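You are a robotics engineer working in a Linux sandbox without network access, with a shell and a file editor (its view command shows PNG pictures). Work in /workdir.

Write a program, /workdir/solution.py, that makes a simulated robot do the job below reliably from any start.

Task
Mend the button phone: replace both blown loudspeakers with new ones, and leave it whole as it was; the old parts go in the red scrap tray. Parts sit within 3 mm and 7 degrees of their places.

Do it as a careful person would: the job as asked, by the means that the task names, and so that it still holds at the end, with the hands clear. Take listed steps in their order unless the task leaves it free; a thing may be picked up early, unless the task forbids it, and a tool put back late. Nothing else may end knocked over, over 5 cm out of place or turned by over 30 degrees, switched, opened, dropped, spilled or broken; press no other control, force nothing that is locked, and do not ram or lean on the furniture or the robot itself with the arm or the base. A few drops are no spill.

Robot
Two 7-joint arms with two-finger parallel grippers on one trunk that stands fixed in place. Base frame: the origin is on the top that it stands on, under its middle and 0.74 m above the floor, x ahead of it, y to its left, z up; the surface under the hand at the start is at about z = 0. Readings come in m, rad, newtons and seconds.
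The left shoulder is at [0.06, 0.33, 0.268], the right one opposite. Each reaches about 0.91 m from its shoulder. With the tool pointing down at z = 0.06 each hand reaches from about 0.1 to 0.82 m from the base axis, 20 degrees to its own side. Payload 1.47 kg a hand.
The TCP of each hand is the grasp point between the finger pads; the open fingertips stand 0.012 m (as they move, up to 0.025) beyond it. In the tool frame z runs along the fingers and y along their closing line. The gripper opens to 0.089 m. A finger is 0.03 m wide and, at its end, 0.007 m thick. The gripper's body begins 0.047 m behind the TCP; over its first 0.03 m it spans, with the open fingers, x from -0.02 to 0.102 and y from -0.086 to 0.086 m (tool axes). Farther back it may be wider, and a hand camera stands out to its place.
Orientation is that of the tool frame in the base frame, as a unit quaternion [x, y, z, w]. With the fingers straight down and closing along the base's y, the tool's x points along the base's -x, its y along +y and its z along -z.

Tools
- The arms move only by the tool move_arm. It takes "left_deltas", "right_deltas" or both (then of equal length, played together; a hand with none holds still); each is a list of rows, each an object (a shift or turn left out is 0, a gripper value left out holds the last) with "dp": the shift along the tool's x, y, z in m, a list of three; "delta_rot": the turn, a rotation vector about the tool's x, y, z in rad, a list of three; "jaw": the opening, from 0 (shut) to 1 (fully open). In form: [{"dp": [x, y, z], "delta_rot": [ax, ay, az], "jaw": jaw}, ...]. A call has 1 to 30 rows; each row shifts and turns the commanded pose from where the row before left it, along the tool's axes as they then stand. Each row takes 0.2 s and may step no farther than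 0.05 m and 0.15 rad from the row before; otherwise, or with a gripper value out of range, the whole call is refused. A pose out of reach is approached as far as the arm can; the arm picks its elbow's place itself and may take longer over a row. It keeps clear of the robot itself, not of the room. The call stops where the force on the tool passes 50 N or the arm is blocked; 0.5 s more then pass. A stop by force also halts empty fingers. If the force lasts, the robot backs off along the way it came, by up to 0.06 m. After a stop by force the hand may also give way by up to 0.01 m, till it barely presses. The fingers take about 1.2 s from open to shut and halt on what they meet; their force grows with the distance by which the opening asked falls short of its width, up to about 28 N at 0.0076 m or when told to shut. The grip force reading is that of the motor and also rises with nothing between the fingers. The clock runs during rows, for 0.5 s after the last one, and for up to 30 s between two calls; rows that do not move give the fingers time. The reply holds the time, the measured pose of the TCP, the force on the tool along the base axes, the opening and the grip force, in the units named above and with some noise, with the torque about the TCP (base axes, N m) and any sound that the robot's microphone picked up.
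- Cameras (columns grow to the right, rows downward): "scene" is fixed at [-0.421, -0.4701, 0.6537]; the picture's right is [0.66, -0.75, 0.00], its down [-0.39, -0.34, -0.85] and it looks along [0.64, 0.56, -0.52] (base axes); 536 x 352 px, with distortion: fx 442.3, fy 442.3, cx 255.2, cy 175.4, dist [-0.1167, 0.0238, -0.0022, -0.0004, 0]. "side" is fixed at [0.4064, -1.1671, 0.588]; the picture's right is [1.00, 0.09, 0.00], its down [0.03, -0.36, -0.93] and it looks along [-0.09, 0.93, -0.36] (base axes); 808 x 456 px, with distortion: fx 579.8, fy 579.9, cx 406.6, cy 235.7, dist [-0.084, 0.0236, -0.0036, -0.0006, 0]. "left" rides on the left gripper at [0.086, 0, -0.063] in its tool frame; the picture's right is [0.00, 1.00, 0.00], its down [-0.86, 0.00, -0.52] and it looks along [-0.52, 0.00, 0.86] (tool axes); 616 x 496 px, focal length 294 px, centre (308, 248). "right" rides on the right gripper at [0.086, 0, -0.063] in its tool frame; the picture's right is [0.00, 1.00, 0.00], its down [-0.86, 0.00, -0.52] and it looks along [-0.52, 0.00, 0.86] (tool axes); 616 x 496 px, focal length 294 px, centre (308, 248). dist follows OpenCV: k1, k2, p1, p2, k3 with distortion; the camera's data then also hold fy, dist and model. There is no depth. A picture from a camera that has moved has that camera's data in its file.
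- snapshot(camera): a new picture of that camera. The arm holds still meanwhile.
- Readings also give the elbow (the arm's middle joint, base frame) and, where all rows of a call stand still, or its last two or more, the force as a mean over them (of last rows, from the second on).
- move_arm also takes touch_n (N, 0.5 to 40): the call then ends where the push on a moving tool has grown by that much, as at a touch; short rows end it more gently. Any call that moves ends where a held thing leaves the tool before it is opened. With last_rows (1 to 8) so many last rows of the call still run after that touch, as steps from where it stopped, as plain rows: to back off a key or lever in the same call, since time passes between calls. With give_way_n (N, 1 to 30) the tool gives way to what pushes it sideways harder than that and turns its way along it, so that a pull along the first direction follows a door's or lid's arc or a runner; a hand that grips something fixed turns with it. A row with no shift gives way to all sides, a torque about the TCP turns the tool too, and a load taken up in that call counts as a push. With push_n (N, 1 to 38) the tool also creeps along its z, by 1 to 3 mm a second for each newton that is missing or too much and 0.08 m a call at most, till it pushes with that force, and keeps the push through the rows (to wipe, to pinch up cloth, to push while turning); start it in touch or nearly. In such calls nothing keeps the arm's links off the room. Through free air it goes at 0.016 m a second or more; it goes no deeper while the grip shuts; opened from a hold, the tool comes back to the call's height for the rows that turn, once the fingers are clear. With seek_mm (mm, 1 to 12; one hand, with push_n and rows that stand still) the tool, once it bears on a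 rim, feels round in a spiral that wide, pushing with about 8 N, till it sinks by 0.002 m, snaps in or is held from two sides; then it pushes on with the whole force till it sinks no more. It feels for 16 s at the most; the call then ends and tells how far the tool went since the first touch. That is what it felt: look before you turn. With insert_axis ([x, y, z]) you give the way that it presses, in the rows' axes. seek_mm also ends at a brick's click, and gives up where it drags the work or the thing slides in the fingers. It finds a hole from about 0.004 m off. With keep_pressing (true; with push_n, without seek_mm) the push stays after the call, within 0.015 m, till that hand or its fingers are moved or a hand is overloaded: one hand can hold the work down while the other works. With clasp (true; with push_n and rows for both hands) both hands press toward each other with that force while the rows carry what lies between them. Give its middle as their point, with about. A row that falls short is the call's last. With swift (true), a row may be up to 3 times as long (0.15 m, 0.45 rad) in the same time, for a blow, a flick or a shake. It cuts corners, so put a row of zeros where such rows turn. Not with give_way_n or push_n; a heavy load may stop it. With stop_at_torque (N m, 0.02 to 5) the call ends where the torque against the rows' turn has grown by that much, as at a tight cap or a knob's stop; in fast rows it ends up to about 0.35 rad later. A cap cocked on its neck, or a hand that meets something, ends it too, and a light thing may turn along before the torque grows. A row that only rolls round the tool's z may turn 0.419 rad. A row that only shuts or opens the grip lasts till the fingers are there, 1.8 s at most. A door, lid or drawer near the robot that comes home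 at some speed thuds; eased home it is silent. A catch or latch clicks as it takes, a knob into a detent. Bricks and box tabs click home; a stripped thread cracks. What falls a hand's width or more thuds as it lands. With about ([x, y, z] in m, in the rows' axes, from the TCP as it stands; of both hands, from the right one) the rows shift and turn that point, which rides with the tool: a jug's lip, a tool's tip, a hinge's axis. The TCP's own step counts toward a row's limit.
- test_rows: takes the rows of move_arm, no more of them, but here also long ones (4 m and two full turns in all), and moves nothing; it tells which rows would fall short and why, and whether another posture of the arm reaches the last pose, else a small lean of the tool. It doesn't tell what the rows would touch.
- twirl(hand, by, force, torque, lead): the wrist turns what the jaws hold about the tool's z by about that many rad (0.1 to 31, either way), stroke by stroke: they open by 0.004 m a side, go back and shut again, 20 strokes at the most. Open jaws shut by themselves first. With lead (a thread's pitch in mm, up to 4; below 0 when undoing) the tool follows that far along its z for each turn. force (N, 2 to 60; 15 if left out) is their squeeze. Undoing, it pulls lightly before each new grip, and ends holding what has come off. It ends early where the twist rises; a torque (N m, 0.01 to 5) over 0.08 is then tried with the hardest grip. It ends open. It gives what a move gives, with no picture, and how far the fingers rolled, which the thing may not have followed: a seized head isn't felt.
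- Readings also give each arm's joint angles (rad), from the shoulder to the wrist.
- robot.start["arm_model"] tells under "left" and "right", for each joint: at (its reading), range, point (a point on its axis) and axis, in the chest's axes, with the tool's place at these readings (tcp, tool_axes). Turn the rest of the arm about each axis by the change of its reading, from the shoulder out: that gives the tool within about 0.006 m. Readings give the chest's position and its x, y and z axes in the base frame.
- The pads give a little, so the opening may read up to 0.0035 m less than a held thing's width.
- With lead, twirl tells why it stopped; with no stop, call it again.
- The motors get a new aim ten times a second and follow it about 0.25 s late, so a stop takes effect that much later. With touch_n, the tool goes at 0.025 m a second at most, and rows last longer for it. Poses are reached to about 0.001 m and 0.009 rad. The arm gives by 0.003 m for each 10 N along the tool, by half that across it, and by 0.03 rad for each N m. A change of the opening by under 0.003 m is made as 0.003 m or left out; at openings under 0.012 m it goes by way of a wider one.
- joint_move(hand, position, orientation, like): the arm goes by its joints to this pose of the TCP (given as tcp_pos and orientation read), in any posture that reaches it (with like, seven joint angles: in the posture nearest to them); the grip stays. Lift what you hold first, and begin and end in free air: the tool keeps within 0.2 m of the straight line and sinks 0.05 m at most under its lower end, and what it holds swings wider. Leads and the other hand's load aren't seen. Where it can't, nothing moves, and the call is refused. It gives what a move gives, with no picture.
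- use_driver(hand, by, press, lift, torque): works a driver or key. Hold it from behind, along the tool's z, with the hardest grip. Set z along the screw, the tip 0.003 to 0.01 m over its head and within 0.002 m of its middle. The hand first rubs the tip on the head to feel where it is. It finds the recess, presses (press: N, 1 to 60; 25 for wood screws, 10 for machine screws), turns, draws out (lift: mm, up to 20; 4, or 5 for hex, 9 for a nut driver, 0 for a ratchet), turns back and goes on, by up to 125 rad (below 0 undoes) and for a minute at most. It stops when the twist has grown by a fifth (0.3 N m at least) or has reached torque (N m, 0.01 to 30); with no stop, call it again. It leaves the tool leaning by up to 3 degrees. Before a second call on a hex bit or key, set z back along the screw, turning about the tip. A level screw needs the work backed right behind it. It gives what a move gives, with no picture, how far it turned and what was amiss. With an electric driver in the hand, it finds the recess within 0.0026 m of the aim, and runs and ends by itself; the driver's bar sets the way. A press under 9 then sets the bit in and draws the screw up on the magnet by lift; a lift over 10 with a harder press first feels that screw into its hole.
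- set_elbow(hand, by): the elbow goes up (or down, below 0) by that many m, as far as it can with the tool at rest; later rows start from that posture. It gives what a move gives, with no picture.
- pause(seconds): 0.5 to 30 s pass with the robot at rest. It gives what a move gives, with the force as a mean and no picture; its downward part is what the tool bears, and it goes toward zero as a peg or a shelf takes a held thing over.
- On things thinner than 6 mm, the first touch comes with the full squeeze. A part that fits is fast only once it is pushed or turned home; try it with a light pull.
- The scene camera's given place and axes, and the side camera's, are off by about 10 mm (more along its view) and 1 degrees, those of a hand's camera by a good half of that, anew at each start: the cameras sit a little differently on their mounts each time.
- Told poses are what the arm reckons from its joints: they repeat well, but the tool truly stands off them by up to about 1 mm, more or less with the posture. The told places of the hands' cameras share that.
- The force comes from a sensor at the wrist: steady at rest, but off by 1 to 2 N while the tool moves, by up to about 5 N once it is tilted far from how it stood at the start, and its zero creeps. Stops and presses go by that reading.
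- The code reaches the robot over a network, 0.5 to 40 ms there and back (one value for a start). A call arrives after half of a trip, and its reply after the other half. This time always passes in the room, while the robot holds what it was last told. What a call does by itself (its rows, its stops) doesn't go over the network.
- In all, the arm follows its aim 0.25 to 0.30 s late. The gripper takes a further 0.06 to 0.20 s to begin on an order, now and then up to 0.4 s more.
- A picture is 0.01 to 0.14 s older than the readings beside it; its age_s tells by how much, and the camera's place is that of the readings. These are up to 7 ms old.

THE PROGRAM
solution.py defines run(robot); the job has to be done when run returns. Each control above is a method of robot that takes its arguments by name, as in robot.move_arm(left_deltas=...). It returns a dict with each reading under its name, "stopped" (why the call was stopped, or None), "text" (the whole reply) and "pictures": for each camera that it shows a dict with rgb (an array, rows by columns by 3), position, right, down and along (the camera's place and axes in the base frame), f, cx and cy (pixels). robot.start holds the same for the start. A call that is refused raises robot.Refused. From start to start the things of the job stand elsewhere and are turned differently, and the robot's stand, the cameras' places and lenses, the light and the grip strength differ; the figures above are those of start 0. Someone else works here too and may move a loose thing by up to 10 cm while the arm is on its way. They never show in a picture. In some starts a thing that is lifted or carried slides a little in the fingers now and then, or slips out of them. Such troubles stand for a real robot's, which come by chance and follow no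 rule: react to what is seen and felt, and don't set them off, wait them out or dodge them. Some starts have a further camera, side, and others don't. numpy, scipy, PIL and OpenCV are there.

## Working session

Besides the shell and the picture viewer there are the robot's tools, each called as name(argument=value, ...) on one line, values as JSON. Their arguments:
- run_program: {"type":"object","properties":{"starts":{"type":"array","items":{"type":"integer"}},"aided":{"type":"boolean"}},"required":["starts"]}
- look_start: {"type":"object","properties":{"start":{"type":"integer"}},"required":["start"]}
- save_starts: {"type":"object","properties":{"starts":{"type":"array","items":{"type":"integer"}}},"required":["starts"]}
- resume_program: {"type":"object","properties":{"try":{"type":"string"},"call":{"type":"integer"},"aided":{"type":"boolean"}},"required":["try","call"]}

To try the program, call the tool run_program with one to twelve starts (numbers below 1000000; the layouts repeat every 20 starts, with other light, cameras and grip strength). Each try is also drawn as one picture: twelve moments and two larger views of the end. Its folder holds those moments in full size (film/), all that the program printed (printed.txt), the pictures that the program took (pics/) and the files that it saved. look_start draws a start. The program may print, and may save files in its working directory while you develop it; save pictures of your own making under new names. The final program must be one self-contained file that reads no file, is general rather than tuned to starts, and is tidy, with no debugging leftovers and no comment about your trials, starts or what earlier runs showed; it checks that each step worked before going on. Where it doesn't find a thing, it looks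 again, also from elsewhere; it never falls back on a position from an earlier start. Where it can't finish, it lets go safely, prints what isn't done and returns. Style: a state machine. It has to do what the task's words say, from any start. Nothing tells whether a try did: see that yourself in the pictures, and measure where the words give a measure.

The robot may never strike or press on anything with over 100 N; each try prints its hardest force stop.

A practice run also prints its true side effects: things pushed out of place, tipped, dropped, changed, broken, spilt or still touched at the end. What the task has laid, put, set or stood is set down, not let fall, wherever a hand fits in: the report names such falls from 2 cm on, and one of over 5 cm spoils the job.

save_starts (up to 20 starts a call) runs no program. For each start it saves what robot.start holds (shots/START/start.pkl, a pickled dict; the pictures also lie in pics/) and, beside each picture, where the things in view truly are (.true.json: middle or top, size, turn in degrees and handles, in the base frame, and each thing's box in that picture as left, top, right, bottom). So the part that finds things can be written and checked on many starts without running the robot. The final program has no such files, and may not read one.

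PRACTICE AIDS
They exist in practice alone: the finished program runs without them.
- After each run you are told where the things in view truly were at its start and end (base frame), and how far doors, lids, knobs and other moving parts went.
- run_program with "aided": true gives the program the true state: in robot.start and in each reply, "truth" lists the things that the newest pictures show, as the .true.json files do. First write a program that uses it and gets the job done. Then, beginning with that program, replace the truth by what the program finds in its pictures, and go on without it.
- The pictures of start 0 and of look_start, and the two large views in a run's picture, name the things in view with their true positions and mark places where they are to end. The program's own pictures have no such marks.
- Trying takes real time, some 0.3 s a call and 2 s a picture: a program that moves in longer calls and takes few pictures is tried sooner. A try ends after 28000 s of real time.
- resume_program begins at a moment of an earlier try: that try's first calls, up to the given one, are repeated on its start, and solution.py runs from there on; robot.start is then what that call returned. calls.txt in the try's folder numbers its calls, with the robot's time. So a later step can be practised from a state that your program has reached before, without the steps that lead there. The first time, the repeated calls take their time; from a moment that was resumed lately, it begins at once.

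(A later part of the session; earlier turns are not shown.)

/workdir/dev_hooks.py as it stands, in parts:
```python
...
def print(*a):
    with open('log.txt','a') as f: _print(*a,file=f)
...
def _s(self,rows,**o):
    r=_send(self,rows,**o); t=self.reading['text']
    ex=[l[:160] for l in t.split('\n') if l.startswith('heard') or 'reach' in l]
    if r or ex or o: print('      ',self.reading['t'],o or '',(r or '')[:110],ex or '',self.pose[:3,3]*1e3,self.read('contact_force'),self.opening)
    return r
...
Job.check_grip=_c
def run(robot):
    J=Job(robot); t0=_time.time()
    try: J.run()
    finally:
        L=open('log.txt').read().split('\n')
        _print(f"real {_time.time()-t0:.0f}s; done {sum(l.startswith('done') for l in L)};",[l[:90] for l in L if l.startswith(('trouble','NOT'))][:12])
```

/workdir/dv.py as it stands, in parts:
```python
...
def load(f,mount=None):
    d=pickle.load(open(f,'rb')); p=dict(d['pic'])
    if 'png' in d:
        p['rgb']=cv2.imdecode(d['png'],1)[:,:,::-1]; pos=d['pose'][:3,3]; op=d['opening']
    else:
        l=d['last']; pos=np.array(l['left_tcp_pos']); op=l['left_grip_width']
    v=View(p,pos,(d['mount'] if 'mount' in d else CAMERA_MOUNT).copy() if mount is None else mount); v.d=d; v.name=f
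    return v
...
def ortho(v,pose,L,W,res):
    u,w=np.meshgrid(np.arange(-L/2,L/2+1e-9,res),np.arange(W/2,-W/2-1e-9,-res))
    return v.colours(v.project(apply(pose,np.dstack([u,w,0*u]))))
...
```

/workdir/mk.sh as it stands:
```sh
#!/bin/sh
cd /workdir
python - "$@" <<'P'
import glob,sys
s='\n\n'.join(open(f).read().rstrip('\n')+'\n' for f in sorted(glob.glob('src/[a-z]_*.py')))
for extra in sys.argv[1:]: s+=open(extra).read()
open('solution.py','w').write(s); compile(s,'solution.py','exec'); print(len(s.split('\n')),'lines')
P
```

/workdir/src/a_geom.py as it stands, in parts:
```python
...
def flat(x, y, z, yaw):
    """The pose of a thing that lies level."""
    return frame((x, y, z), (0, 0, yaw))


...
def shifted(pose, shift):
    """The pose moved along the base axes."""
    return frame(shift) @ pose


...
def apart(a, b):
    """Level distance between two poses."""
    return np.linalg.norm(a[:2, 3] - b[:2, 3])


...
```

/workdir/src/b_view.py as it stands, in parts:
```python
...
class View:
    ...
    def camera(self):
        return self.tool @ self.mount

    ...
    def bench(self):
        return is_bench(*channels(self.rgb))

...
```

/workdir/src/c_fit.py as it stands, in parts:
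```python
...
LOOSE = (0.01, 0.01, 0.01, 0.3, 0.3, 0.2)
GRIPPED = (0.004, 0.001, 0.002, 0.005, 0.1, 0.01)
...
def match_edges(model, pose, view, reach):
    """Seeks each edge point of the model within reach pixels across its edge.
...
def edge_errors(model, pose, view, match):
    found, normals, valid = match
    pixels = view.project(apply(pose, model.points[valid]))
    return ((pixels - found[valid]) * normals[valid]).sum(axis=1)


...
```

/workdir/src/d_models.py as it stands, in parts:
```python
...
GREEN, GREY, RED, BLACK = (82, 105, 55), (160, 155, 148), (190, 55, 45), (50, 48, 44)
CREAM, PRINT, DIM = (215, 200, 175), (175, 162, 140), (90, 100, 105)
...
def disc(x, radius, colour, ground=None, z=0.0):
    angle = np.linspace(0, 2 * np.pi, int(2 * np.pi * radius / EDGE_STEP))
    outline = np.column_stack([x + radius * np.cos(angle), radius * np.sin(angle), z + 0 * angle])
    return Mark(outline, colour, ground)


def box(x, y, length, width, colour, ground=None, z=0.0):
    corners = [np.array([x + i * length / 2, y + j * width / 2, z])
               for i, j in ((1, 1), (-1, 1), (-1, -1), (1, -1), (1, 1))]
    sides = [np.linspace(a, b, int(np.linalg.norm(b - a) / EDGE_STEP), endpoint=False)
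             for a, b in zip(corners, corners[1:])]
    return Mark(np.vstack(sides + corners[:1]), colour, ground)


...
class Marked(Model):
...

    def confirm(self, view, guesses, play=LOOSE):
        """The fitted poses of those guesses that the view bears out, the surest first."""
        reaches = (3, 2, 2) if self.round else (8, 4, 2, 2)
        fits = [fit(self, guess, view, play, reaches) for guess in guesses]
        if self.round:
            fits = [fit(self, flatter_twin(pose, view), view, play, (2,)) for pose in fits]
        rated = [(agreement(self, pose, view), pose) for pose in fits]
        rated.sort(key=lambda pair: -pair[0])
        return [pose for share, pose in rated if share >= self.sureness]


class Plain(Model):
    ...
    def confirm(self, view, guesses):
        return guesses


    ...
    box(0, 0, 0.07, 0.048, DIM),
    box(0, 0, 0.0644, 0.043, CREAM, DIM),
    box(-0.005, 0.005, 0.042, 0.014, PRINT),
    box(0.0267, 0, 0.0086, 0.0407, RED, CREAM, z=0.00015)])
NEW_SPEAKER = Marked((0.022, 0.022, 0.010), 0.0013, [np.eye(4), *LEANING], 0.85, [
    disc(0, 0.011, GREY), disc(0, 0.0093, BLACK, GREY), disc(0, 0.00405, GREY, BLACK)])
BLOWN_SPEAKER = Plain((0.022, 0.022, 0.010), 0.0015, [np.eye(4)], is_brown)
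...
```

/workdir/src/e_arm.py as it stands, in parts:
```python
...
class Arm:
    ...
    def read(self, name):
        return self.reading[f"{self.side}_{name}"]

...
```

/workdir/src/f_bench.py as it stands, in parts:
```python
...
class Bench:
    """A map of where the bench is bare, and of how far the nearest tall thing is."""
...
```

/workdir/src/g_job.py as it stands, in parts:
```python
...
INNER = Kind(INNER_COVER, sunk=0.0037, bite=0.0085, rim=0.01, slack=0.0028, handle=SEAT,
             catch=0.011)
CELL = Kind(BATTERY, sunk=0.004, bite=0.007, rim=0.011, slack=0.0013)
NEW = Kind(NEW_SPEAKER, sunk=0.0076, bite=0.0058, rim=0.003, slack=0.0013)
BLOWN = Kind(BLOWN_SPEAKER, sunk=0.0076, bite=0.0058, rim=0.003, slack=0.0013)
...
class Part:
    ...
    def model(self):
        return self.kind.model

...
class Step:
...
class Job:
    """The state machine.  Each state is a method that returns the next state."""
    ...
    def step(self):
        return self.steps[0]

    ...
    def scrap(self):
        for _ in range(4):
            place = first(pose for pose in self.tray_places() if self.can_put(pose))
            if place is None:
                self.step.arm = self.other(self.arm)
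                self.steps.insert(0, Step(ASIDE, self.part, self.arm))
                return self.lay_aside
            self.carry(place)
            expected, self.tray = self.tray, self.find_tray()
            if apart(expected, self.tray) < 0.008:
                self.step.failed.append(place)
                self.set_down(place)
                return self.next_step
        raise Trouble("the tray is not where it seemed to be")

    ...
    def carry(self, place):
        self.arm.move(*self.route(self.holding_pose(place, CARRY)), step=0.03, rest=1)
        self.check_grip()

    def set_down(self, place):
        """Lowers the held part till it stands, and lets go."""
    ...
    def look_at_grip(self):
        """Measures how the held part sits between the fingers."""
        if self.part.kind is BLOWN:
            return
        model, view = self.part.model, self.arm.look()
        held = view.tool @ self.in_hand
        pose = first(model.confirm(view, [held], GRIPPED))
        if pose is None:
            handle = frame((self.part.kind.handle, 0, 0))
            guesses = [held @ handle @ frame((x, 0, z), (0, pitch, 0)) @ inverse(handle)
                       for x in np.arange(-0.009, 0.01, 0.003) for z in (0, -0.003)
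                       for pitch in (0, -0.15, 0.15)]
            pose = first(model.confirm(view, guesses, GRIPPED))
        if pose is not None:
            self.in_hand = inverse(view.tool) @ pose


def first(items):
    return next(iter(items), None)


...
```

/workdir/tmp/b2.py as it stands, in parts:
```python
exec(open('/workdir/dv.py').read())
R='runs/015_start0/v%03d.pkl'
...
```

View /workdir/tmp/a.png

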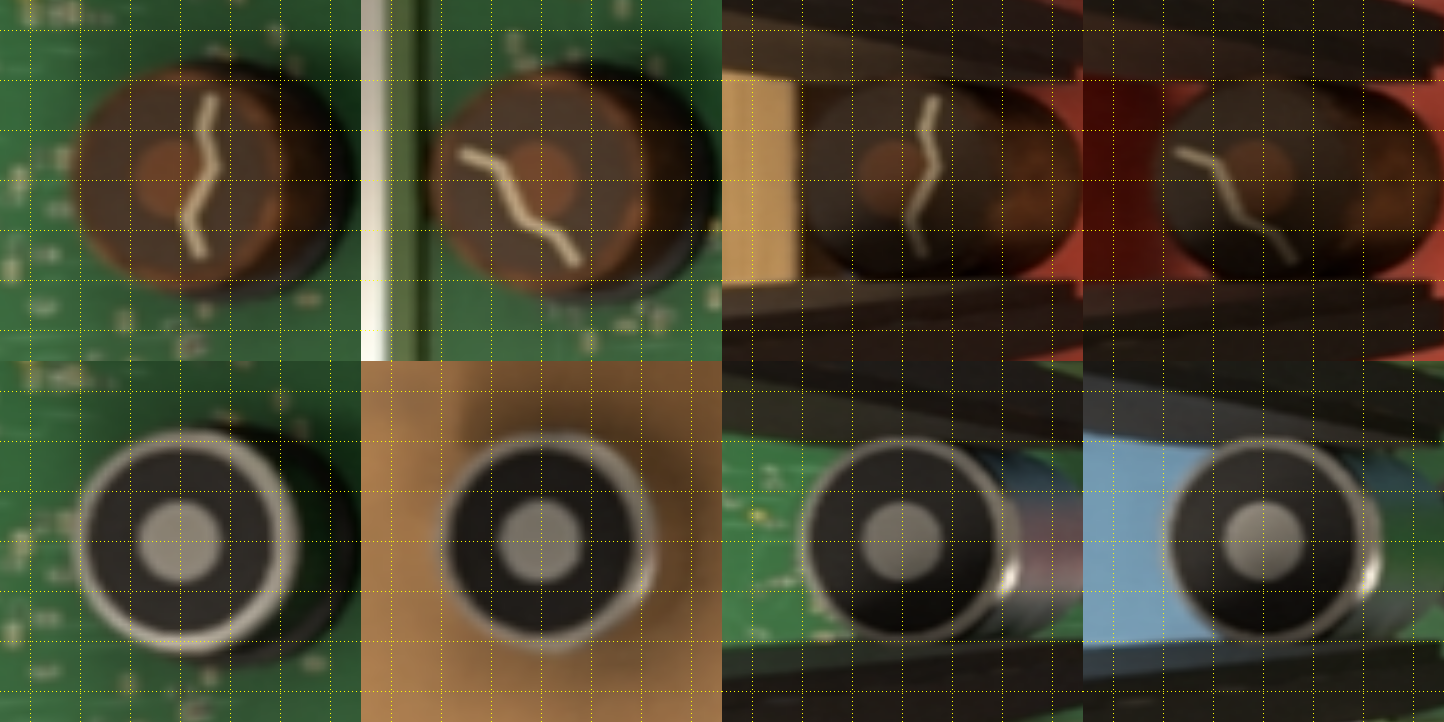

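```bash
cd /workdir && python - <<'E'
import re
def sub(f,a,b,n=1):
    s=open(f).read(); assert s.count(a)>=1,(f,a); open(f,'w').write(s.replace(a,b) if n==0 else s.replace(a,b,n))
d='src/d_models.py'; g='src/g_job.py'
sub(d,"box(0, 0, 0.0644, 0.043, CREAM, DIM)","box(0, 0, 0.06405, 0.04277, CREAM, DIM)")
sub(d,"box(0.0267, 0, 0.0086, 0.0407, RED","box(0.02655, 0, 0.00855, 0.0405, RED")
sub(d,"disc(0, 0.0093, BLACK, GREY), disc(0, 0.00405, GREY, BLACK)","disc(0, 0.00925, BLACK, GREY), disc(0, 0.00403, GREY, BLACK)")
sub(d,'''    def confirm(self, view, guesses, play=LOOSE):''','''    def confirm(self, view, guesses, play=LOOSE, shown=1.0):''')
sub(d,"if share >= self.sureness]","if share >= shown * self.sureness]")
sub(g,"pose = first(model.confirm(view, [held], GRIPPED))","pose = first(model.confirm(view, [held], GRIPPED, shown=0.8))")
sub(g,"pose = first(model.confirm(view, guesses, GRIPPED))","pose = first(model.confirm(view, guesses, GRIPPED, shown=0.7))")
sub(g,'''            if apart(expected, self.tray) < 0.008:
                self.step.failed.append(place)
                self.set_down(place)
''','''            if apart(expected, self.tray) < 0.02:
                place = shifted(place, (self.tray - expected)[:3, 3])
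                self.step.failed.append(place)
                self.carry(place)
                self.set_down(place)
''')
s=open('dev_hooks.py').read()
s=s.replace("def run(robot):\n    J=Job(robot); t0=_time.time()\n    try: J.run()",'''_ns=Job.next_step
def _next(self):
    r=_ns(self); n=[0]
    st={k:v for k,v in self.__dict__.items() if k not in('robot','arms','main','arm','parts','steps','bench','view')}
    st['arms']=[{k:v for k,v in a.__dict__.items() if k not in('robot','reading')} for a in self.arms]
    ix=lambda a:self.arms.index(a)
    st['main'],st['arm']=ix(self.main),ix(self.arm)
    st['parts']=[dict(p.__dict__,kind=[k for k in 'COVER INNER CELL NEW BLOWN'.split() if globals()[k] is p.kind][0]) for p in self.parts]
    st['steps']=[(s.goal,self.parts.index(s.part),ix(s.arm)) for s in self.steps]
    st['bench']={k:v for k,v in self.bench.__dict__.items() if k not in ('views','points')}
    _pk.dump(st,open('state%04d.pkl'%(10*self.arm.reading['t']),'wb'))
    return r
Job.next_step=_next
def _restore(J,f):
    st=_pk.load(open(f,'rb'))
    for a,d in zip(J.arms,st.pop('arms')): a.__dict__.update(d)
    J.main,J.arm=J.arms[st.pop('main')],J.arms[st.pop('arm')]
    J.parts=[Part(**dict(p,kind=globals()[p['kind']])) for p in st.pop('parts')]
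    J.steps=[Step(g,J.parts[p],J.arms[a]) for g,p,a in st.pop('steps')]
    J.bench=Bench.__new__(Bench); J.bench.__dict__.update(st.pop('bench'))
    J.bench.points=np.dstack([np.dstack(np.indices(Bench.SHAPE))*Bench.CELL+Bench.CORNER,np.zeros(Bench.SHAPE)])
    J.__dict__.update(st); J.survey=J.locate
RESUME=None
def run(robot):
    J=Job(robot); t0=_time.time()
    if RESUME: _restore(J,RESUME)
    try: J.run()''')
s=s.replace("(r or '')[:110]","(r or '').replace('the force on the tool changed by as much as was asked; the commanded pose now lies on the row\\'s line, as far along as the tool got','touch').replace('stopped in ','')[:200]")
open('dev_hooks.py','w').write(s)
E
./mk.sh dev_hooks.py
```

```text
1330 lines
```

run_program(starts=[1,3,5,7], aided=true)

```text
start 1: the program ran to its end; ended at 300 s after 220 calls; force stops 0; side effects: none; picture: runs/017_start1/film.png
truly, at the start (base frame, m): new loudspeaker middle [0.368, 0.085, 0.005], turned 137.0 degrees; new loudspeaker middle [0.327, -0.031, 0.013], turned 176.0 degrees; button phone body middle [0.275, 0.16, 0.024], turned -90.0 degrees; green back cover middle [0.275, 0.16, 0.038], turned -90.0 degrees; red scrap tray top [0.275, -0.225, 0.004], turned -90.0 degrees; button phone leaflet middle [0.525, 0.102, 0.133], turned -94.0 degrees; spares board middle [0.273, -0.059, 0.004], turned -105.0 degrees; red scrap tray middle [0.275, -0.225, 0.013], turned -90.0 degrees
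truly, at the end (base frame, m): new loudspeaker middle [0.275, 0.209, 0.033], turned -133.0 degrees; new loudspeaker middle [0.275, 0.111, 0.033], turned 175.0 degrees; button phone body middle [0.275, 0.16, 0.024], turned -90.0 degrees; green back cover middle [0.275, 0.16, 0.038], turned -90.0 degrees; blown loudspeaker middle [0.278, -0.249, 0.009], turned -91.0 degrees; blown loudspeaker middle [0.282, -0.203, 0.009], turned -90.0 degrees; red scrap tray top [0.275, -0.225, 0.004], turned -90.0 degrees; button phone leaflet middle [0.525, 0.102, 0.133], turned -94.0 degrees; spares board middle [0.273, -0.059, 0.004], turned -105.0 degrees
real 768s; done 10; []

start 3: the program ran to its end; ended at 121 s after 85 calls; force stops 0; side effects: none; picture: runs/017_start3/film.png
truly, at the start (base frame, m): new loudspeaker middle [0.119, -0.209, 0.005], turned 42.0 degrees; new loudspeaker middle [0.332, -0.394, 0.005], turned -124.0 degrees; button phone body middle [0.223, -0.117, 0.024], turned -45.0 degrees; green back cover middle [0.223, -0.117, 0.038], turned -45.0 degrees; red scrap tray top [0.495, -0.389, 0.004], turned -45.0 degrees; button phone leaflet middle [0.413, -0.024, 0.133], turned -42.0 degrees; spares board middle [0.378, -0.272, 0.004], turned -45.0 degrees; red scrap tray middle [0.495, -0.389, 0.013], turned -45.0 degrees
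truly, at the end (base frame, m): new loudspeaker middle [0.119, -0.209, 0.005], turned 42.0 degrees; new loudspeaker middle [0.332, -0.394, 0.005], turned -124.0 degrees; thick phone battery middle [0.396, -0.485, 0.006], turned -45.0 degrees; button phone body middle [0.223, -0.117, 0.024], turned -45.0 degrees; grey inner cover middle [0.223, -0.116, 0.036], turned -45.0 degrees; green back cover middle [0.265, -0.441, 0.008], turned -45.0 degrees; red scrap tray top [0.495, -0.389, 0.004], turned -45.0 degrees; button phone leaflet middle [0.413, -0.024, 0.133], turned -42.0 degrees; spares board middle [0.378, -0.272, 0.004], turned -45.0 degrees; red scrap tray middle [0.495, -0.389, 0.013], turned -45.0 degrees
real 306s; done 2; ['trouble: there is no room for the inner cover', 'trouble: there is no room for the inner cover', 'trouble: there is no room for the inner cover', 'trouble: there is no room for the inner cover', 'trouble: there is no room for the inner cover', 'trouble: there is no room for the inner cover', 'trouble: there is no room for the inner cover', 'trouble: there is no room for the inner cover', 'NOT DONE: lay aside the inner cover', 'NOT DONE: scrap the blown loudspeaker', 'NOT DONE: scrap the blown loudspeaker', 'NOT DONE: fit the new loudspeaker']

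start 5: the program ran to its end; ended at 384 s after 335 calls; force stops 0; side effects: none; picture: runs/017_start5/film.png
truly, at the start (base frame, m): new loudspeaker middle [0.403, 0.01, 0.011], turned -7.0 degrees; new loudspeaker middle [0.294, -0.106, 0.013], turned -173.0 degrees; button phone body middle [0.275, 0.16, 0.024], turned -90.0 degrees; green back cover middle [0.275, 0.16, 0.038], turned -90.0 degrees; red scrap tray top [0.275, -0.225, 0.004], turned -90.0 degrees; button phone leaflet middle [0.644, 0.233, 0.133], turned -91.0 degrees; spares board middle [0.348, -0.052, 0.004], turned -105.0 degrees; red scrap tray middle [0.275, -0.225, 0.013], turned -90.0 degrees
truly, at the end (base frame, m): new loudspeaker middle [0.403, 0.01, 0.011], turned -7.0 degrees; new loudspeaker middle [0.276, 0.111, 0.033], turned 172.0 degrees; thick phone battery middle [0.157, 0.12, 0.006], turned -90.0 degrees; button phone body middle [0.275, 0.16, 0.024], turned -90.0 degrees; grey inner cover middle [0.341, 0.344, 0.007], turned -90.0 degrees; green back cover middle [0.376, 0.159, 0.008], turned -90.0 degrees; blown loudspeaker middle [0.28, -0.251, 0.009], turned -91.0 degrees; blown loudspeaker middle [0.283, -0.204, 0.009], turned -91.0 degrees; red scrap tray top [0.275, -0.225, 0.004], turned -90.0 degrees; spares board middle [0.348, -0.052, 0.004], turned -105.0 degrees; button phone leaflet middle [0.644, 0.233, 0.133], turned -91.0 degrees; red scrap tray middle [0.275, -0.225, 0.013], turned -90.0 degrees
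real 967s; done 6; ['trouble: the new loudspeaker is not where it seemed to be', 'trouble: the new loudspeaker is not where it seemed to be', 'trouble: the new loudspeaker is not where it seemed to be', 'trouble: the new loudspeaker is not where it seemed to be', 'trouble: the new loudspeaker is not where it seemed to be', 'trouble: the new loudspeaker is not where it seemed to be', 'trouble: the new loudspeaker is not where it seemed to be', 'trouble: the new loudspeaker is not where it seemed to be', 'NOT DONE: fit the new loudspeaker', 'NOT DONE: fit the inner cover', 'NOT DONE: fit the battery', 'NOT DONE: fit the back cover']

start 7: the program ran to its end; ended at 517 s after 438 calls; force stops 0; side effects: none; picture: runs/017_start7/film.png
truly, at the start (base frame, m): new loudspeaker middle [0.102, 0.138, 0.005], turned -169.0 degrees; new loudspeaker middle [0.192, 0.139, 0.005], turned -70.0 degrees; button phone body middle [0.275, 0.16, 0.024], turned -90.0 degrees; green back cover middle [0.275, 0.16, 0.038], turned -90.0 degrees; red scrap tray top [0.275, -0.225, 0.004], turned -90.0 degrees; button phone leaflet middle [0.616, 0.135, 0.133], turned -100.0 degrees; spares board middle [0.275, -0.06, 0.004], turned -90.0 degrees; red scrap tray middle [0.275, -0.225, 0.013], turned -90.0 degrees
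truly, at the end (base frame, m): new loudspeaker middle [0.275, 0.21, 0.033], turned -140.0 degrees; new loudspeaker middle [0.275, 0.111, 0.033], turned -124.0 degrees; button phone body middle [0.275, 0.16, 0.024], turned -90.0 degrees; green back cover middle [0.275, 0.16, 0.038], turned -90.0 degrees; red scrap tray top [0.275, -0.225, 0.004], turned -90.0 degrees; spares board middle [0.275, -0.06, 0.004], turned -90.0 degrees; button phone leaflet middle [0.616, 0.135, 0.133], turned -100.0 degrees
real 1307s; done 12; ['trouble: the new loudspeaker is not home', 'trouble: the new loudspeaker is not home', 'trouble: the new loudspeaker does not go into its place', 'trouble: the new loudspeaker is not home', 'trouble: the new loudspeaker does not go into its place']
```

```bash
cd /workdir; for s in 1 3 5 7; do echo == $s; grep -A1 -E "calibrate" runs/017_start$s/log.txt | head -1; done; sed -n '/scrap the blown/,$p' runs/017_start1/log.txt | grep -v "'touch_n': 4}  " | cut -c1-170 | tail -n +12
```

```text
== 1
    calibrate (array([275.2, 159.9,  45.5,   0. ,   0. , -90. ]), array([ 1.1,  1.6, -0.6, -0.1,  0.2, -0.6]))
== 3
    calibrate (array([ 222.6, -116.6,   45.4,    0. ,    0. ,  -45.2]), array([ 3.5, -1.6, -9.7, -0.5, -0.4, -0.4]))
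== 5
    calibrate (array([275.1, 160.2,  45.8,   0. ,   0. , -89.6]), array([ 3.8, -1.2,  5.1, -0.2, -0.1, -0.2]))
== 7
    calibrate (array([275.1, 160.1,  45.5,   0. ,   0. , -90. ]), array([ 0.1, -2.4, -2.1, -0.3,  0.2,  0.2]))
157s locate new loudspeaker left
      look v019 [([0.368, 0.085, 0.005], 137.0, 0), ([0.327, -0.031, 0.013], 176.0, 0)]
    recognise (array([327.1, -29.8,  16.4,   0.7,  -0.3,   0. ]), '', '')
160s grip new loudspeaker left
171s insert new loudspeaker left
      look v020 [([0.368, 0.085, 0.005], 137.0, 0), ([0.274, 0.11, 0.059], 176.0, 0)]
    look_at_grip [  1.2  -0.1 -19.    0.1  -0.4   0. ]
       178.2 {'touch_n': 3.0} row 7 (left hand): touch  [275.2 112.   57.3] [0.2, 0.2, 0.6] 0.0218
       off home [-0.1 -0.2  0.4 -0.   0.1 -0. ]
181s inspect new loudspeaker left
      look v021 [([0.368, 0.085, 0.005], 137.0, 0), ([0.275, 0.111, 0.033], 175.0, 0)]
    lies_at_home (np.True_, array([-0.9, -0.2, -0.6, -0.6, -0.7,  0. ]))
done: fit the new loudspeaker
183s locate new loudspeaker left
      look v022 [([0.368, 0.085, 0.005], 137.0, 0), ([0.275, 0.111, 0.033], 175.0, 0)]
    recognise (array([369. ,  84.9,   8.6,  -0.6,  -0.3,  -0. ]), '', '')
186s grip new loudspeaker left
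200s insert new loudspeaker left
      look v023 [([0.275, 0.207, 0.058], -133.0, 0), ([0.275, 0.111, 0.033], 175.0, 0)]
    look_at_grip [  1.8  -0.2 -17.8   0.1   0.5  -0. ]
       206.7 {'touch_n': 3.0} row 7 (left hand): touch  [275.  210.9  56.4] [0.3, 0.1, 0.4] 0.0218
       off home [-0.  -0.3  0.8  0.1 -0.   0.1]
210s inspect new loudspeaker left
      look v024 [([0.275, 0.209, 0.033], -133.0, 0), ([0.275, 0.111, 0.033], 175.0, 0)]
    lies_at_home (np.True_, array([-1.2, -0.4, -0.8,  0.3, -0.9,  0. ]))
done: fit the new loudspeaker
211s locate inner cover left
      look v025 [([0.164, -0.023, 0.007], -90.0, 0)]
    recognise (array([164.6, -23.6,  13.5,  -0. ,   0.1, -89.9]), '', '')
214s grip inner cover left
222s insert inner cover left
      look v026 [([0.275, 0.161, 0.059], -90.0, 0)]
    look_at_grip [-49.2  -0.2 -14.7  -0.1   0.3   0.1]
       229.2 {'touch_n': 3.0} row 13 (left hand): touch  [275.6 110.6  58.1] [0.1, 0.3, 0.9] 0.0507
       off home [ 0.2  0.4  1.4 -0.   0.1 -0.1]
232s press inner cover left
      look v027 [([0.275, 0.16, 0.036], -90.0, 0)]
    lies_at_home (np.True_, array([-0. ,  0.4,  1.2, -0.2,  0.2, -0.2]))
       239.4 {'touch_n': 15.0} row 17 (left hand): touch  [275.7 159.7  57.1] [-0.8, 1.1, 5.4] 0.0196
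       241.9 {'touch_n': 22.9} row 10 (left hand): touch ['heard: snap'] [275.6 159.7  56. ] [-1.1, 0.0, 1.5] 0.0196
243s inspect inner cover left
      look v028 [([0.275, 0.16, 0.035], -90.0, 0)]
    lies_at_home (np.True_, array([-0.1, -0.2, -0.1, -0.2,  0.2, -0.2]))
done: fit the inner cover
244s locate battery left
      look v029 [([0.344, 0.309, 0.006], -90.0, 0)]
    recognise (array([343.7, 308.1,  11.5,  -0.2,   0. , -90. ]), '', '')
247s grip battery left
255s insert battery left
      look v030 [([0.275, 0.16, 0.057], -90.0, 0)]
    look_at_grip [  0.2  -0.3 -17.9  -0.2  -0.    0.5]
       262.2 {'touch_n': 3.0} row 16 (left hand): touch  [275.6 160.3  59.2] [-0.2, 0.2, 0.3] 0.0429
       off home [-0.2  0.1 -0.1 -0.  -0.2  0.1]
265s inspect battery left
      look v031 [([0.275, 0.161, 0.036], -90.0, 0)]
    lies_at_home (np.True_, array([ 0.1,  0.3,  0.3,  0.4, -0. , -0.3]))
done: fit the battery
267s locate back cover left
      look v032 [([0.184, 0.136, 0.008], -90.0, 0)]
    recognise (array([184.1, 135.8,  15.1,   0.1,  -0.1, -90.1]), '', '')
268s grip back cover left
277s insert back cover left
      look v033 [([0.275, 0.161, 0.059], -90.0, 0)]
    look_at_grip [ -0.3  -0.1 -10.5   0.3  -0.1   0.2]
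       283.2 {'touch_n': 3.0} row 14 (left hand): touch  [275.6 159.5  57.3] [-0.1, 0.2, 0.3] 0.0581
       off home [ 0.1  0.2  1.3  0.  -0.   0.3]
286s press back cover left
      look v034 [([0.275, 0.16, 0.039], -90.0, 0)]
    lies_at_home (np.True_, array([-0.2,  0.3,  1.2,  0.1,  0. , -0.2]))
       293.2 {'touch_n': 15.0} row 17 (left hand): touch  [275.4 159.1  72.1] [-1.6, 1.1, 3.1] 0.0196
       296.4 {'touch_n': 25.4} row 13 (left hand): touch ['heard: snap'] [275.2 159.3  70.8] [-0.8, -0.1, 1.9] 0.02
298s inspect back cover left
      look v035 [([0.275, 0.16, 0.038], -90.0, 0)]
    lies_at_home (np.True_, array([ 0.2, -0. ,  0.1,  0.1,  0.1, -0.1]))
done: fit the back cover
299s withdraw  left
```

```bash
cd /workdir && sed -n '/fit the new/,$p' runs/017_start5/log.txt | cut -c1-170 | head -30; echo; sed -n '/locate new/,/locate inner/p' runs/017_start7/log.txt | grep -v "'touch_n': 4}  " | grep -v "touch_n': 3.0" | cut -c1-150 | head -150
```

```text
done: fit the new loudspeaker
170s locate new loudspeaker left
      look v022 [([0.403, 0.01, 0.011], -7.0, 46), ([0.276, 0.111, 0.033], 172.0, 0)]
    recognise None
172s seek new loudspeaker left
      look v023 [([0.403, 0.01, 0.011], -7.0, 46), ([0.276, 0.111, 0.033], 172.0, 0)]
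    recognise (array([404.2,  18.1,   1.2, -44.3,   4.1, -10.4]), '', '')
      look v024 [([0.403, 0.01, 0.011], -7.0, 46), ([0.276, 0.111, 0.033], 172.0, 0)]
    recognise None
186s seek new loudspeaker left
      look v025 [([0.403, 0.01, 0.011], -7.0, 46), ([0.276, 0.111, 0.033], 172.0, 0)]
    recognise (array([404.5,  16.9,   3.7, -44.4,   4.1, -10.5]), '', '')
      look v026 [([0.403, 0.01, 0.011], -7.0, 46), ([0.276, 0.111, 0.033], 172.0, 0)]
    recognise None
191s seek new loudspeaker left
      look v027 [([0.403, 0.01, 0.011], -7.0, 46), ([0.276, 0.111, 0.033], 172.0, 0)]
    recognise (array([404.5,  16. ,   7.6, -45.4,   4. , -10.4]), '', '')
      look v028 [([0.403, 0.01, 0.011], -7.0, 46), ([0.276, 0.111, 0.033], 172.0, 0)]
    recognise None
197s seek new loudspeaker left
      look v029 [([0.403, 0.01, 0.011], -7.0, 46), ([0.276, 0.111, 0.033], 172.0, 0)]
    recognise (array([404.2,  16.8,   4.8, -45.2,   3.8, -10.1]), '', '')
trouble: the new loudspeaker is not where it seemed to be
201s recover new loudspeaker left
202s locate new loudspeaker left
      look v030 [([0.403, 0.01, 0.011], -7.0, 46), ([0.276, 0.111, 0.033], 172.0, 0)]
    recognise None
204s seek new loudspeaker left
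      look v031 [([0.403, 0.01, 0.011], -7.0, 46), ([0.276, 0.111, 0.033], 172.0, 0)]
    recognise (array([404.3,  16.2,   6.9, -45.5,   3.8, -10.2]), '', '')

153s locate new loudspeaker left
      look v019 [([0.102, 0.138, 0.005], -169.0, 0), ([0.192, 0.139, 0.005], -70.0, 0)]
    recognise (array([192.1, 139.3,   9.7,  -0.4,   0.1,  62.6]), '', '')
157s grip new loudspeaker left
168s insert new loudspeaker left
      look v020 [([0.102, 0.138, 0.005], -169.0, 0), ([0.275, 0.111, 0.057], -130.0, 0)]
    look_at_grip [  0.4   0.  -18.6  -0.2  -0.4   0. ]
       off home [ 0.1  0.1  2.2  0.1  0.  -0.2]
       off home [ 0.3 -0.4  2.8  0.1 -0.2  0.3]
       off home [ 0.4  0.1  0.9  0.1 -0.1 -0.2]
186s inspect new loudspeaker left
      look v021 [([0.102, 0.138, 0.005], -169.0, 0), ([0.275, 0.111, 0.033], -130.0, 0)]
    lies_at_home (np.False_, array([ 0.2,  0.2,  1.2, -0.4, -0.8, -0. ]))
trouble: the new loudspeaker is not home
187s recover new loudspeaker left
188s locate new loudspeaker left
      look v022 [([0.102, 0.138, 0.005], -169.0, 0), ([0.275, 0.111, 0.033], -130.0, 0)]
    recognise (array([275.1, 111.2,  39.2,  -0.3,  -0.7, -90. ]), 'home', array([-0.1,  0. ,  1.3, -0.3, -0.7, -0. ]))
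190s grip new loudspeaker left
196s insert new loudspeaker left
      look v023 [([0.102, 0.138, 0.005], -169.0, 0), ([0.275, 0.111, 0.056], -131.0, 0)]
    look_at_grip [  0.3   0.  -19.2  -0.1  -0.3   0. ]
       off home [ 0.5 -0.2  1.2 -0.  -0.4 -0.2]
204s inspect new loudspeaker left
      look v024 [([0.102, 0.138, 0.005], -169.0, 0), ([0.275, 0.111, 0.033], -131.0, 0)]
    lies_at_home (np.False_, array([ 0.1, -0.3,  1.2, -0.2, -0.7,  0. ]))
trouble: the new loudspeaker is not home
205s recover new loudspeaker left
206s locate new loudspeaker left
      look v025 [([0.102, 0.138, 0.005], -169.0, 0), ([0.275, 0.111, 0.033], -131.0, 0)]
    recognise (array([274.9, 111.3,  38.7,  -0.2,  -0.6, -90. ]), 'home', array([-0.2, -0.2,  0.8, -0.2, -0.6,  0. ]))
207s grip new loudspeaker left
214s insert new loudspeaker left
      look v026 [([0.102, 0.138, 0.005], -169.0, 0), ([0.276, 0.112, 0.057], -131.0, 0)]
    look_at_grip [  0.8   0.  -18.8  -0.1  -0.3   0. ]
       off home [ 0.1  0.1  3.2  0.1  0.2 -0. ]
       off home [ 0.3  0.2  2.5  0.1  0.2 -0. ]
       off home [ 1.  -0.2  1.4 -0.  -0.5 -0. ]
       off home [ 0.4 -0.1  2.7 -0.   0.3 -0. ]
      look v027 [([0.102, 0.138, 0.005], -169.0, 0), ([0.275, 0.113, 0.037], -130.0, 0)]
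    look_at_grip [  1.    0.  -18.7  -0.2  -0.2   0. ]
       off home [ 0.4  1.2  3.6 -0.2 -0.3 -0. ]
       off home [ 0.6 -0.6  1.6  0.3 -0.  -0. ]
       off home [ 1.6  0.1  2.9  0.2  0.1 -0. ]
       off home [-1.1  0.4  4.1  0.2  0.1 -0. ]
      look v028 [([0.102, 0.138, 0.005], -169.0, 0), ([0.275, 0.113, 0.037], -130.0, 0)]
    look_at_grip [  0.9   0.  -18.7  -0.3  -0.7   0. ]
       off home [ 0.8  0.8  3.3 -0.2  0.   0.1]
       off home [-0.1 -0.2  3.3 -0.2  0.   0.1]
       off home [ 0.9 -0.6  1.5 -0.2  0.   0.1]
       off home [-0.3  0.8  3.8 -0.1  0.1 -0.4]
trouble: the new loudspeaker does not go into its place
253s recover new loudspeaker left
254s grip_anew new loudspeaker left
254s lay_aside new loudspeaker left
      look v029 [([0.102, 0.138, 0.005], -169.0, 0), ([0.36, 0.277, 0.056], -130.0, 0)]
    look_at_grip [  0.8   0.  -18.8  -0.4   0.2  -0. ]
    set_down [360. 276.  10.   0.   0. -90.]
done: lay aside the new loudspeaker
265s locate new loudspeaker left
      look v030 [([0.102, 0.138, 0.005], -169.0, 0), ([0.36, 0.277, 0.005], -129.0, 0)]
    recognise (array([360.5, 276.5,  10.3,  -0.5,  -0.6, -90. ]), '', '')
267s grip new loudspeaker left
274s insert new loudspeaker left
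      look v031 [([0.102, 0.138, 0.005], -169.0, 0), ([0.274, 0.111, 0.057], -129.0, 0)]
    look_at_grip [  0.7   0.  -19.   -0.1  -0.8   0. ]
       off home [ 0.3  0.4  3.1  0.3 -0.3  0.1]
       off home [ 0.4  0.4  2.9 -0.   0.2  0.1]
       off home [ 0.5  0.6  3.3  0.3 -0.1  0.1]
       off home [-1.   0.9  3.8 -0.4 -0.2 -0.3]
      look v032 [([0.102, 0.138, 0.005], -169.0, 0), ([0.275, 0.112, 0.037], -129.0, 1)]
    look_at_grip [  0.8   0.  -18.9  -0.1  -0.3  -0. ]
       off home [-0.8  0.7  4.  -0.1  0.1  0.1]
       off home [ 0.5 -0.6  1.3  0.  -0.   0.1]
298s inspect new loudspeaker left
      look v033 [([0.102, 0.138, 0.005], -169.0, 0), ([0.275, 0.112, 0.033], -127.0, 0)]
    lies_at_home (np.False_, array([-0.3, -0.5,  1. , -0. , -0.7, -0. ]))
trouble: the new loudspeaker is not home
299s recover new loudspeaker left
300s locate new loudspeaker left
      look v034 [([0.102, 0.138, 0.005], -169.0, 0), ([0.275, 0.112, 0.033], -127.0, 0)]
    recognise (array([274.5, 111.2,  39.2,  -0.1,  -0.8, -90. ]), 'home', array([-0.1, -0.6,  1.3, -0.1, -0.8,  0. ]))
301s grip new loudspeaker left
308s insert new loudspeaker left
      look v035 [([0.102, 0.138, 0.005], -169.0, 0), ([0.276, 0.111, 0.056], -124.0, 1)]
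    look_at_grip [  1.1   0.  -19.3   0.1  -0.8  -0. ]
       off home [ 0.1 -0.1  1.3 -0.2 -0.2 -0. ]
       off home [ 0.3  0.1  1.3  0.1  0.3 -0. ]
       off home [ 0.1 -0.3  1.4  0.3 -0.1 -0. ]
       off home [-0.9  0.3  4.   0.1  0.1  0.1]
      look v036 [([0.102, 0.138, 0.005], -169.0, 0), ([0.275, 0.113, 0.037], -124.0, 1)]
    look_at_grip [  1.2   0.  -19.2   0.   -1.1  -0. ]
       off home [ 0.5  0.9  3.5  0.  -0.1 -0.3]
       off home [ 0.4 -0.4  3.   0.1 -0.   0.1]
       off home [ 2.1 -0.2  3.4  0.  -0.1  0.1]
       off home [-1.4  1.   4.1  0.  -0.1  0.1]
      look v037 [([0.102, 0.138, 0.005], -169.0, 0), ([0.275, 0.114, 0.037], -124.0, 1)]
    look_at_grip [  1.2   0.  -19.2   0.   -1.   -0. ]
       off home [ 0.8  1.5  4.   0.  -0.   0.1]
       off home [ 0.4 -0.3  2.8  0.2 -0.2 -0. ]
       off home [ 1.3 -1.   3.2  0.  -0.   0.1]
       off home [-1.   1.5  4.   0.  -0.   0.1]
trouble: the new loudspeaker does not go into its place
346s recover new loudspeaker left
347s grip_anew new loudspeaker left
347s lay_aside new loudspeaker left
      look v038 [([0.102, 0.138, 0.005], -169.0, 0), ([0.361, 0.276, 0.057], -124.0, 0)]
    look_at_grip [  1.3  -0.  -19.   -0.1  -0.6   0. ]
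    set_down [360. 276.  10.   0.   0. -90.]
done: lay aside the new loudspeaker
358s locate new loudspeaker left
      look v039 [([0.102, 0.138, 0.005], -169.0, 0), ([0.359, 0.276, 0.005], -124.0, 0)]
    recognise (array([358.6, 276.2,  10.2,  -0.1,  -0.4, -90. ]), '', '')
360s grip new loudspeaker left
367s insert new loudspeaker left
      look v040 [([0.102, 0.138, 0.005], -169.0, 0), ([0.275, 0.111, 0.058], -124.0, 0)]
    look_at_grip [  0.5   0.  -19.2  -0.1  -0.5  -0. ]
       off home [ 0.1  0.5  3.3 -0.2 -0.1 -0. ]
       off home [ 0.4  0.3  2.8  0.2  0.1 -0. ]
       off home [ 0.5 -0.2  1.2 -0.2 -0.1 -0. ]
382s inspect new loudspeaker left
      look v041 [([0.102, 0.138, 0.005], -169.0, 0), ([0.275, 0.111, 0.033], -124.0, 0)]
    lies_at_home (np.True_, array([ 0.1, -0.2,  1. , -0.1, -0.6,  0. ]))
done: fit the new loudspeaker
383s locate new loudspeaker left
      look v042 [([0.102, 0.138, 0.005], -169.0, 0), ([0.275, 0.111, 0.033], -124.0, 0)]
    recognise (array([101.7, 138.1,  10.5,   0.1,  -0.1, 102.2]), '', '')
386s grip new loudspeaker left
402s insert new loudspeaker left
      look v043 [([0.275, 0.208, 0.057], -139.0, 0), ([0.275, 0.111, 0.033], -124.0, 0)]
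    look_at_grip [  0.   -0.  -19.4  -0.1  -0.1   0. ]
       off home [-0.   0.1  3.1 -0.1 -0.  -0. ]
       off home [ 0.1  0.1  2.8  0.1 -0.  -0. ]
       off home [ 1.1 -0.1  1.4  0.1 -0.  -0. ]
       off home [-0.3  0.1  3.4  0.   0.  -0. ]
      look v044 [([0.275, 0.211, 0.037], -139.0, 0), ([0.275, 0.111, 0.033], -124.0, 0)]
    look_at_grip [ -0.    0.  -19.5  -0.1  -0.4   0. ]
       off home [-0.3  1.1  3.5 -0.2  0.1 -0. ]
       off home [ 0.2  0.   1.2 -0.  -0.3 -0. ]
429s inspect new loudspeaker left
      look v045 [([0.275, 0.21, 0.033], -140.0, 0), ([0.275, 0.111, 0.033], -124.0, 0)]
    lies_at_home (np.True_, array([-0.4, -0.1,  0.8, -0.2, -0.8, -0. ]))
done: fit the new loudspeaker
430s locate inner cover left
```

```bash
cd /workdir && cat > tmp/s2.py <<'E'
exec(open('/workdir/dv.py').read())
np.set_printoptions(suppress=True,linewidth=200,precision=2)
M=NEW_SPEAKER; outer=np.linalg.norm(M.points[:,:2],axis=1)>.006
for run in sys.argv[1:]:
  print(run)
  for f in sorted(glob.glob(f'runs/{run}/v*.pkl')):
    d=pickle.load(open(f,'rb'))
    if d['part']!='new loudspeaker': continue
    v=load(f)
    for t in d['truth'] or []:
        if t['name']!='new loudspeaker' or t['tilt']>1: continue
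        c=np.array(t['centre']); held=d['in_hand'] is not None and np.linalg.norm(c-v.tool[:3,3])<.04
        if np.linalg.norm(c-v.tool[:3,3])>.1 or (d['in_hand'] is not None and not held): continue
        z=c[2]+.005+(d['phone'][2,3]-.046)
        P=M.confirm(v,[flat(c[0],c[1],z,0)],shown=.7)
        if not P: continue
        p=P[0]; cam=v.camera[:3,3]
        q=p.copy(); q[:3,3]=cam+(p[:3,3]-cam)*(z-cam[2])/(p[2,3]-cam[2])
        m=match_edges(M,q,v,2); e=np.zeros(len(M.points)); e[m[2]]=edge_errors(M,q,v,m)
        px=np.linalg.norm(cam-q[:3,3])/294*1e3
        eo,ei=np.median(e[outer&m[2]])*px,np.median(e[~outer&m[2]])*px
        im=ortho(v,q,.024,.024,.0001)@[.33,.33,.33]; r=np.hypot(*(np.indices(im.shape)-120))/10
        prof=np.array([np.median(im[(r>a-.15)&(r<a+.15)]) for a in np.arange(2,11.6,.5)])
        print(f[-8:-4],'held' if held else 'free',f'z {z*1e3:.1f} seen {(p[2,3]-z)*1e3:+.2f} outer {eo:+.3f} inner {ei:+.3f} sum {eo+ei:+.3f}',prof.astype(int))
E
python tmp/s2.py 015_start0 017_start1 017_start5 017_start7 | awk '!/held/ || (n++%3==0)'
```

```text
015_start0
v021 free z 9.1 seen -1.04 outer +0.064 inner -0.040 sum +0.024 [141 143 142 129  96  59  42  39  40  41  41  40  39  47  82 130 158 150 123 102]
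v022 held z 65.1 seen +0.44 outer -0.052 inner +0.035 sum -0.016 [100 101 102  92  61  37  36  36  36  35  35  35  34  34  42  76  93  88  70  48]
v025 held z 61.1 seen +1.25 outer -0.170 inner +0.021 sum -0.149 [56 56 57 53 33 15 13 13 13 14 13 13 12 12 23 53 77 80 74 65]
v026 free z 9.1 seen -0.07 outer +0.021 inner -0.044 sum -0.022 [109 111 110 101  71  39  27  26  26  26  26  26  25  30  53  86 107 111 103  94]
v028 free z 37.1 seen +0.54 outer -0.017 inner -0.011 sum -0.029 [127 128 129 119  86  53  41  41  41  42  42  42  41  43  65 105 130 130 104  72]
v029 free z 9.1 seen -1.42 outer +0.079 inner -0.008 sum +0.071 [174 176 176 162 122  83  67  66  67  67  67  65  64  75 122 185 216 202 150 102]
v031 held z 41.1 seen +1.36 outer -0.173 inner -0.007 sum -0.180 [105 106 107 101  69  40  35  35  36  36  36  36  37  36  44  73 102 100  78  59]
v034 free z 9.1 seen -0.54 outer +0.039 inner -0.028 sum +0.010 [103 104 104  94  66  36  25  24  24  24  24  24  23  29  51  81  99 102  94  88]
v035 held z 63.1 seen +1.20 outer -0.143 inner +0.020 sum -0.124 [97 98 98 91 62 36 32 32 32 32 31 32 32 32 41 71 95 92 83 61]
v038 held z 61.1 seen +0.89 outer -0.126 inner +0.028 sum -0.098 [56 56 56 51 32 15 12 13 13 12 12 12 11 11 23 55 77 76 66 56]
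v039 free z 9.1 seen -0.25 outer +0.022 inner -0.031 sum -0.008 [106 108 108  98  68  38  26  25  26  26  25  25  24  30  52  84 104 108 100  90]
v042 held z 42.1 seen +0.37 outer -0.044 inner +0.036 sum -0.008 [101 102 103  95  63  37  34  34  34  34  34  34  34  34  45  78  96  87  72  53]
v044 free z 9.1 seen +0.04 outer +0.017 inner -0.036 sum -0.019 [106 108 107  97  69  38  26  25  25  25  26  25  25  29  52  83 103 108  99  90]
v046 free z 37.1 seen +0.34 outer -0.017 inner -0.016 sum -0.033 [156 158 158 146 108  69  55  54  55  55  55  55  53  56  83 131 160 154 119  78]
017_start1
v019 free z 17.5 seen -1.11 outer +0.080 inner -0.055 sum +0.025 [132 132 130 117  89  57  39  37  37  37  38  38  37  48  73 101 119 122 117 107]
v020 held z 63.5 seen +0.32 outer -0.024 inner +0.009 sum -0.015 [87 88 89 80 57 36 30 30 30 30 30 31 31 31 43 69 85 81 70 61]
v021 free z 37.5 seen -0.19 outer +0.024 inner -0.053 sum -0.028 [129 130 128 116  89  59  43  40  40  41  41  41  41  48  70 101 123 127 107  77]
v022 free z 9.5 seen -0.86 outer +0.078 inner -0.098 sum -0.019 [157 158 155 139 105  67  43  38  37  38  38  37  38  48  74 104 124 125 118 107]
v024 free z 37.5 seen -0.40 outer +0.040 inner -0.021 sum +0.019 [149 150 148 135 104  70  52  49  49  49  50  50  50  57  83 118 141 144 120  84]
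017_start5
v019 free z 17.8 seen +0.38 outer -0.019 inner -0.002 sum -0.021 [150 152 154 141  96  53  40  41  42  42  41  41  39  40  63 103 126 126 115 102]
v021 free z 37.8 seen +0.84 outer -0.049 inner +0.027 sum -0.022 [133 134 136 127  86  50  41  43  44  44  44  44  44  42  63 109 139 135 104  70]
017_start7
v019 free z 9.5 seen +0.29 outer -0.016 inner +0.055 sum +0.039 [ 84  85  88  82  49  25  22  24  24  24  24  24  23  22  42  91 119 106  83  73]
v020 held z 61.5 seen +1.55 outer -0.176 inner +0.071 sum -0.105 [70 71 73 70 40 23 23 24 24 24 24 24 24 23 24 49 71 66 53 44]
v021 free z 37.5 seen +1.59 outer -0.121 inner +0.040 sum -0.081 [ 92  94  96  93  56  31  27  29  29  29  30  30  29  27  36  75 104 103  74  45]
v022 free z 37.5 seen +1.66 outer -0.127 inner +0.037 sum -0.090 [ 98  99 102  99  61  33  29  31  32  32  32  32  31  29  40  80 110 107  80  50]
v024 free z 37.5 seen +1.54 outer -0.119 inner +0.020 sum -0.099 [102 103 106 102  64  34  31  32  33  33  33  34  33  31  42  84 117 113  84  55]
v025 free z 37.5 seen +1.16 outer -0.099 inner +0.048 sum -0.051 [ 99 100 103  98  60  33  29  31  31  32  32  32  31  30  41  84 114 105  74  49]
v027 held z 41.5 seen +1.43 outer -0.171 inner +0.063 sum -0.108 [63 63 64 61 35 20 20 20 21 20 21 21 20 20 20 44 66 58 39 32]
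v030 free z 9.5 seen +0.69 outer -0.039 inner +0.035 sum -0.004 [131 134 138 133  82  47  40  42  43  44  43  43  42  41  56 104 131 125  97  80]
v031 held z 61.5 seen +1.71 outer -0.195 inner +0.047 sum -0.148 [72 72 74 70 41 23 23 24 24 24 24 24 24 23 24 48 74 67 53 41]
v033 free z 37.5 seen +1.39 outer -0.106 inner +0.015 sum -0.092 [ 95  96  99  94  59  31  28  29  30  30  30  31  30  28  39  80 108 104  72  47]
v034 free z 37.5 seen +1.70 outer -0.139 inner +0.025 sum -0.114 [103 105 107 102  65  36  32  33  34  34  34  34  34  32  42  85 119 115  84  54]
v036 held z 41.5 seen +1.16 outer -0.144 inner +0.070 sum -0.073 [75 75 76 73 41 25 26 26 27 26 26 27 26 25 27 56 78 68 48 37]
v039 free z 9.5 seen +0.61 outer -0.057 inner +0.048 sum -0.009 [119 120 124 115  72  40  36  37  38  39  39  39  37  36  50  94 120 111  83  71]
v040 held z 62.5 seen +0.89 outer -0.112 inner +0.051 sum -0.061 [68 68 70 65 38 23 22 23 23 23 23 23 23 22 24 54 71 61 49 42]
v041 free z 37.5 seen +1.39 outer -0.106 inner +0.044 sum -0.062 [100 101 104  99  60  33  30  32  32  32  32  33  32  30  41  83 115 111  78  49]
v042 free z 9.5 seen +0.90 outer -0.045 inner +0.024 sum -0.021 [104 106 109 103  61  28  22  25  25  24  24  24  23  21  33  64  83  79  68  65]
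v045 free z 37.5 seen +1.23 outer -0.094 inner +0.029 sum -0.065 [101 102 106 101  63  36  32  33  33  33  34  33  33  31  42  85 117 110  72  44]
```

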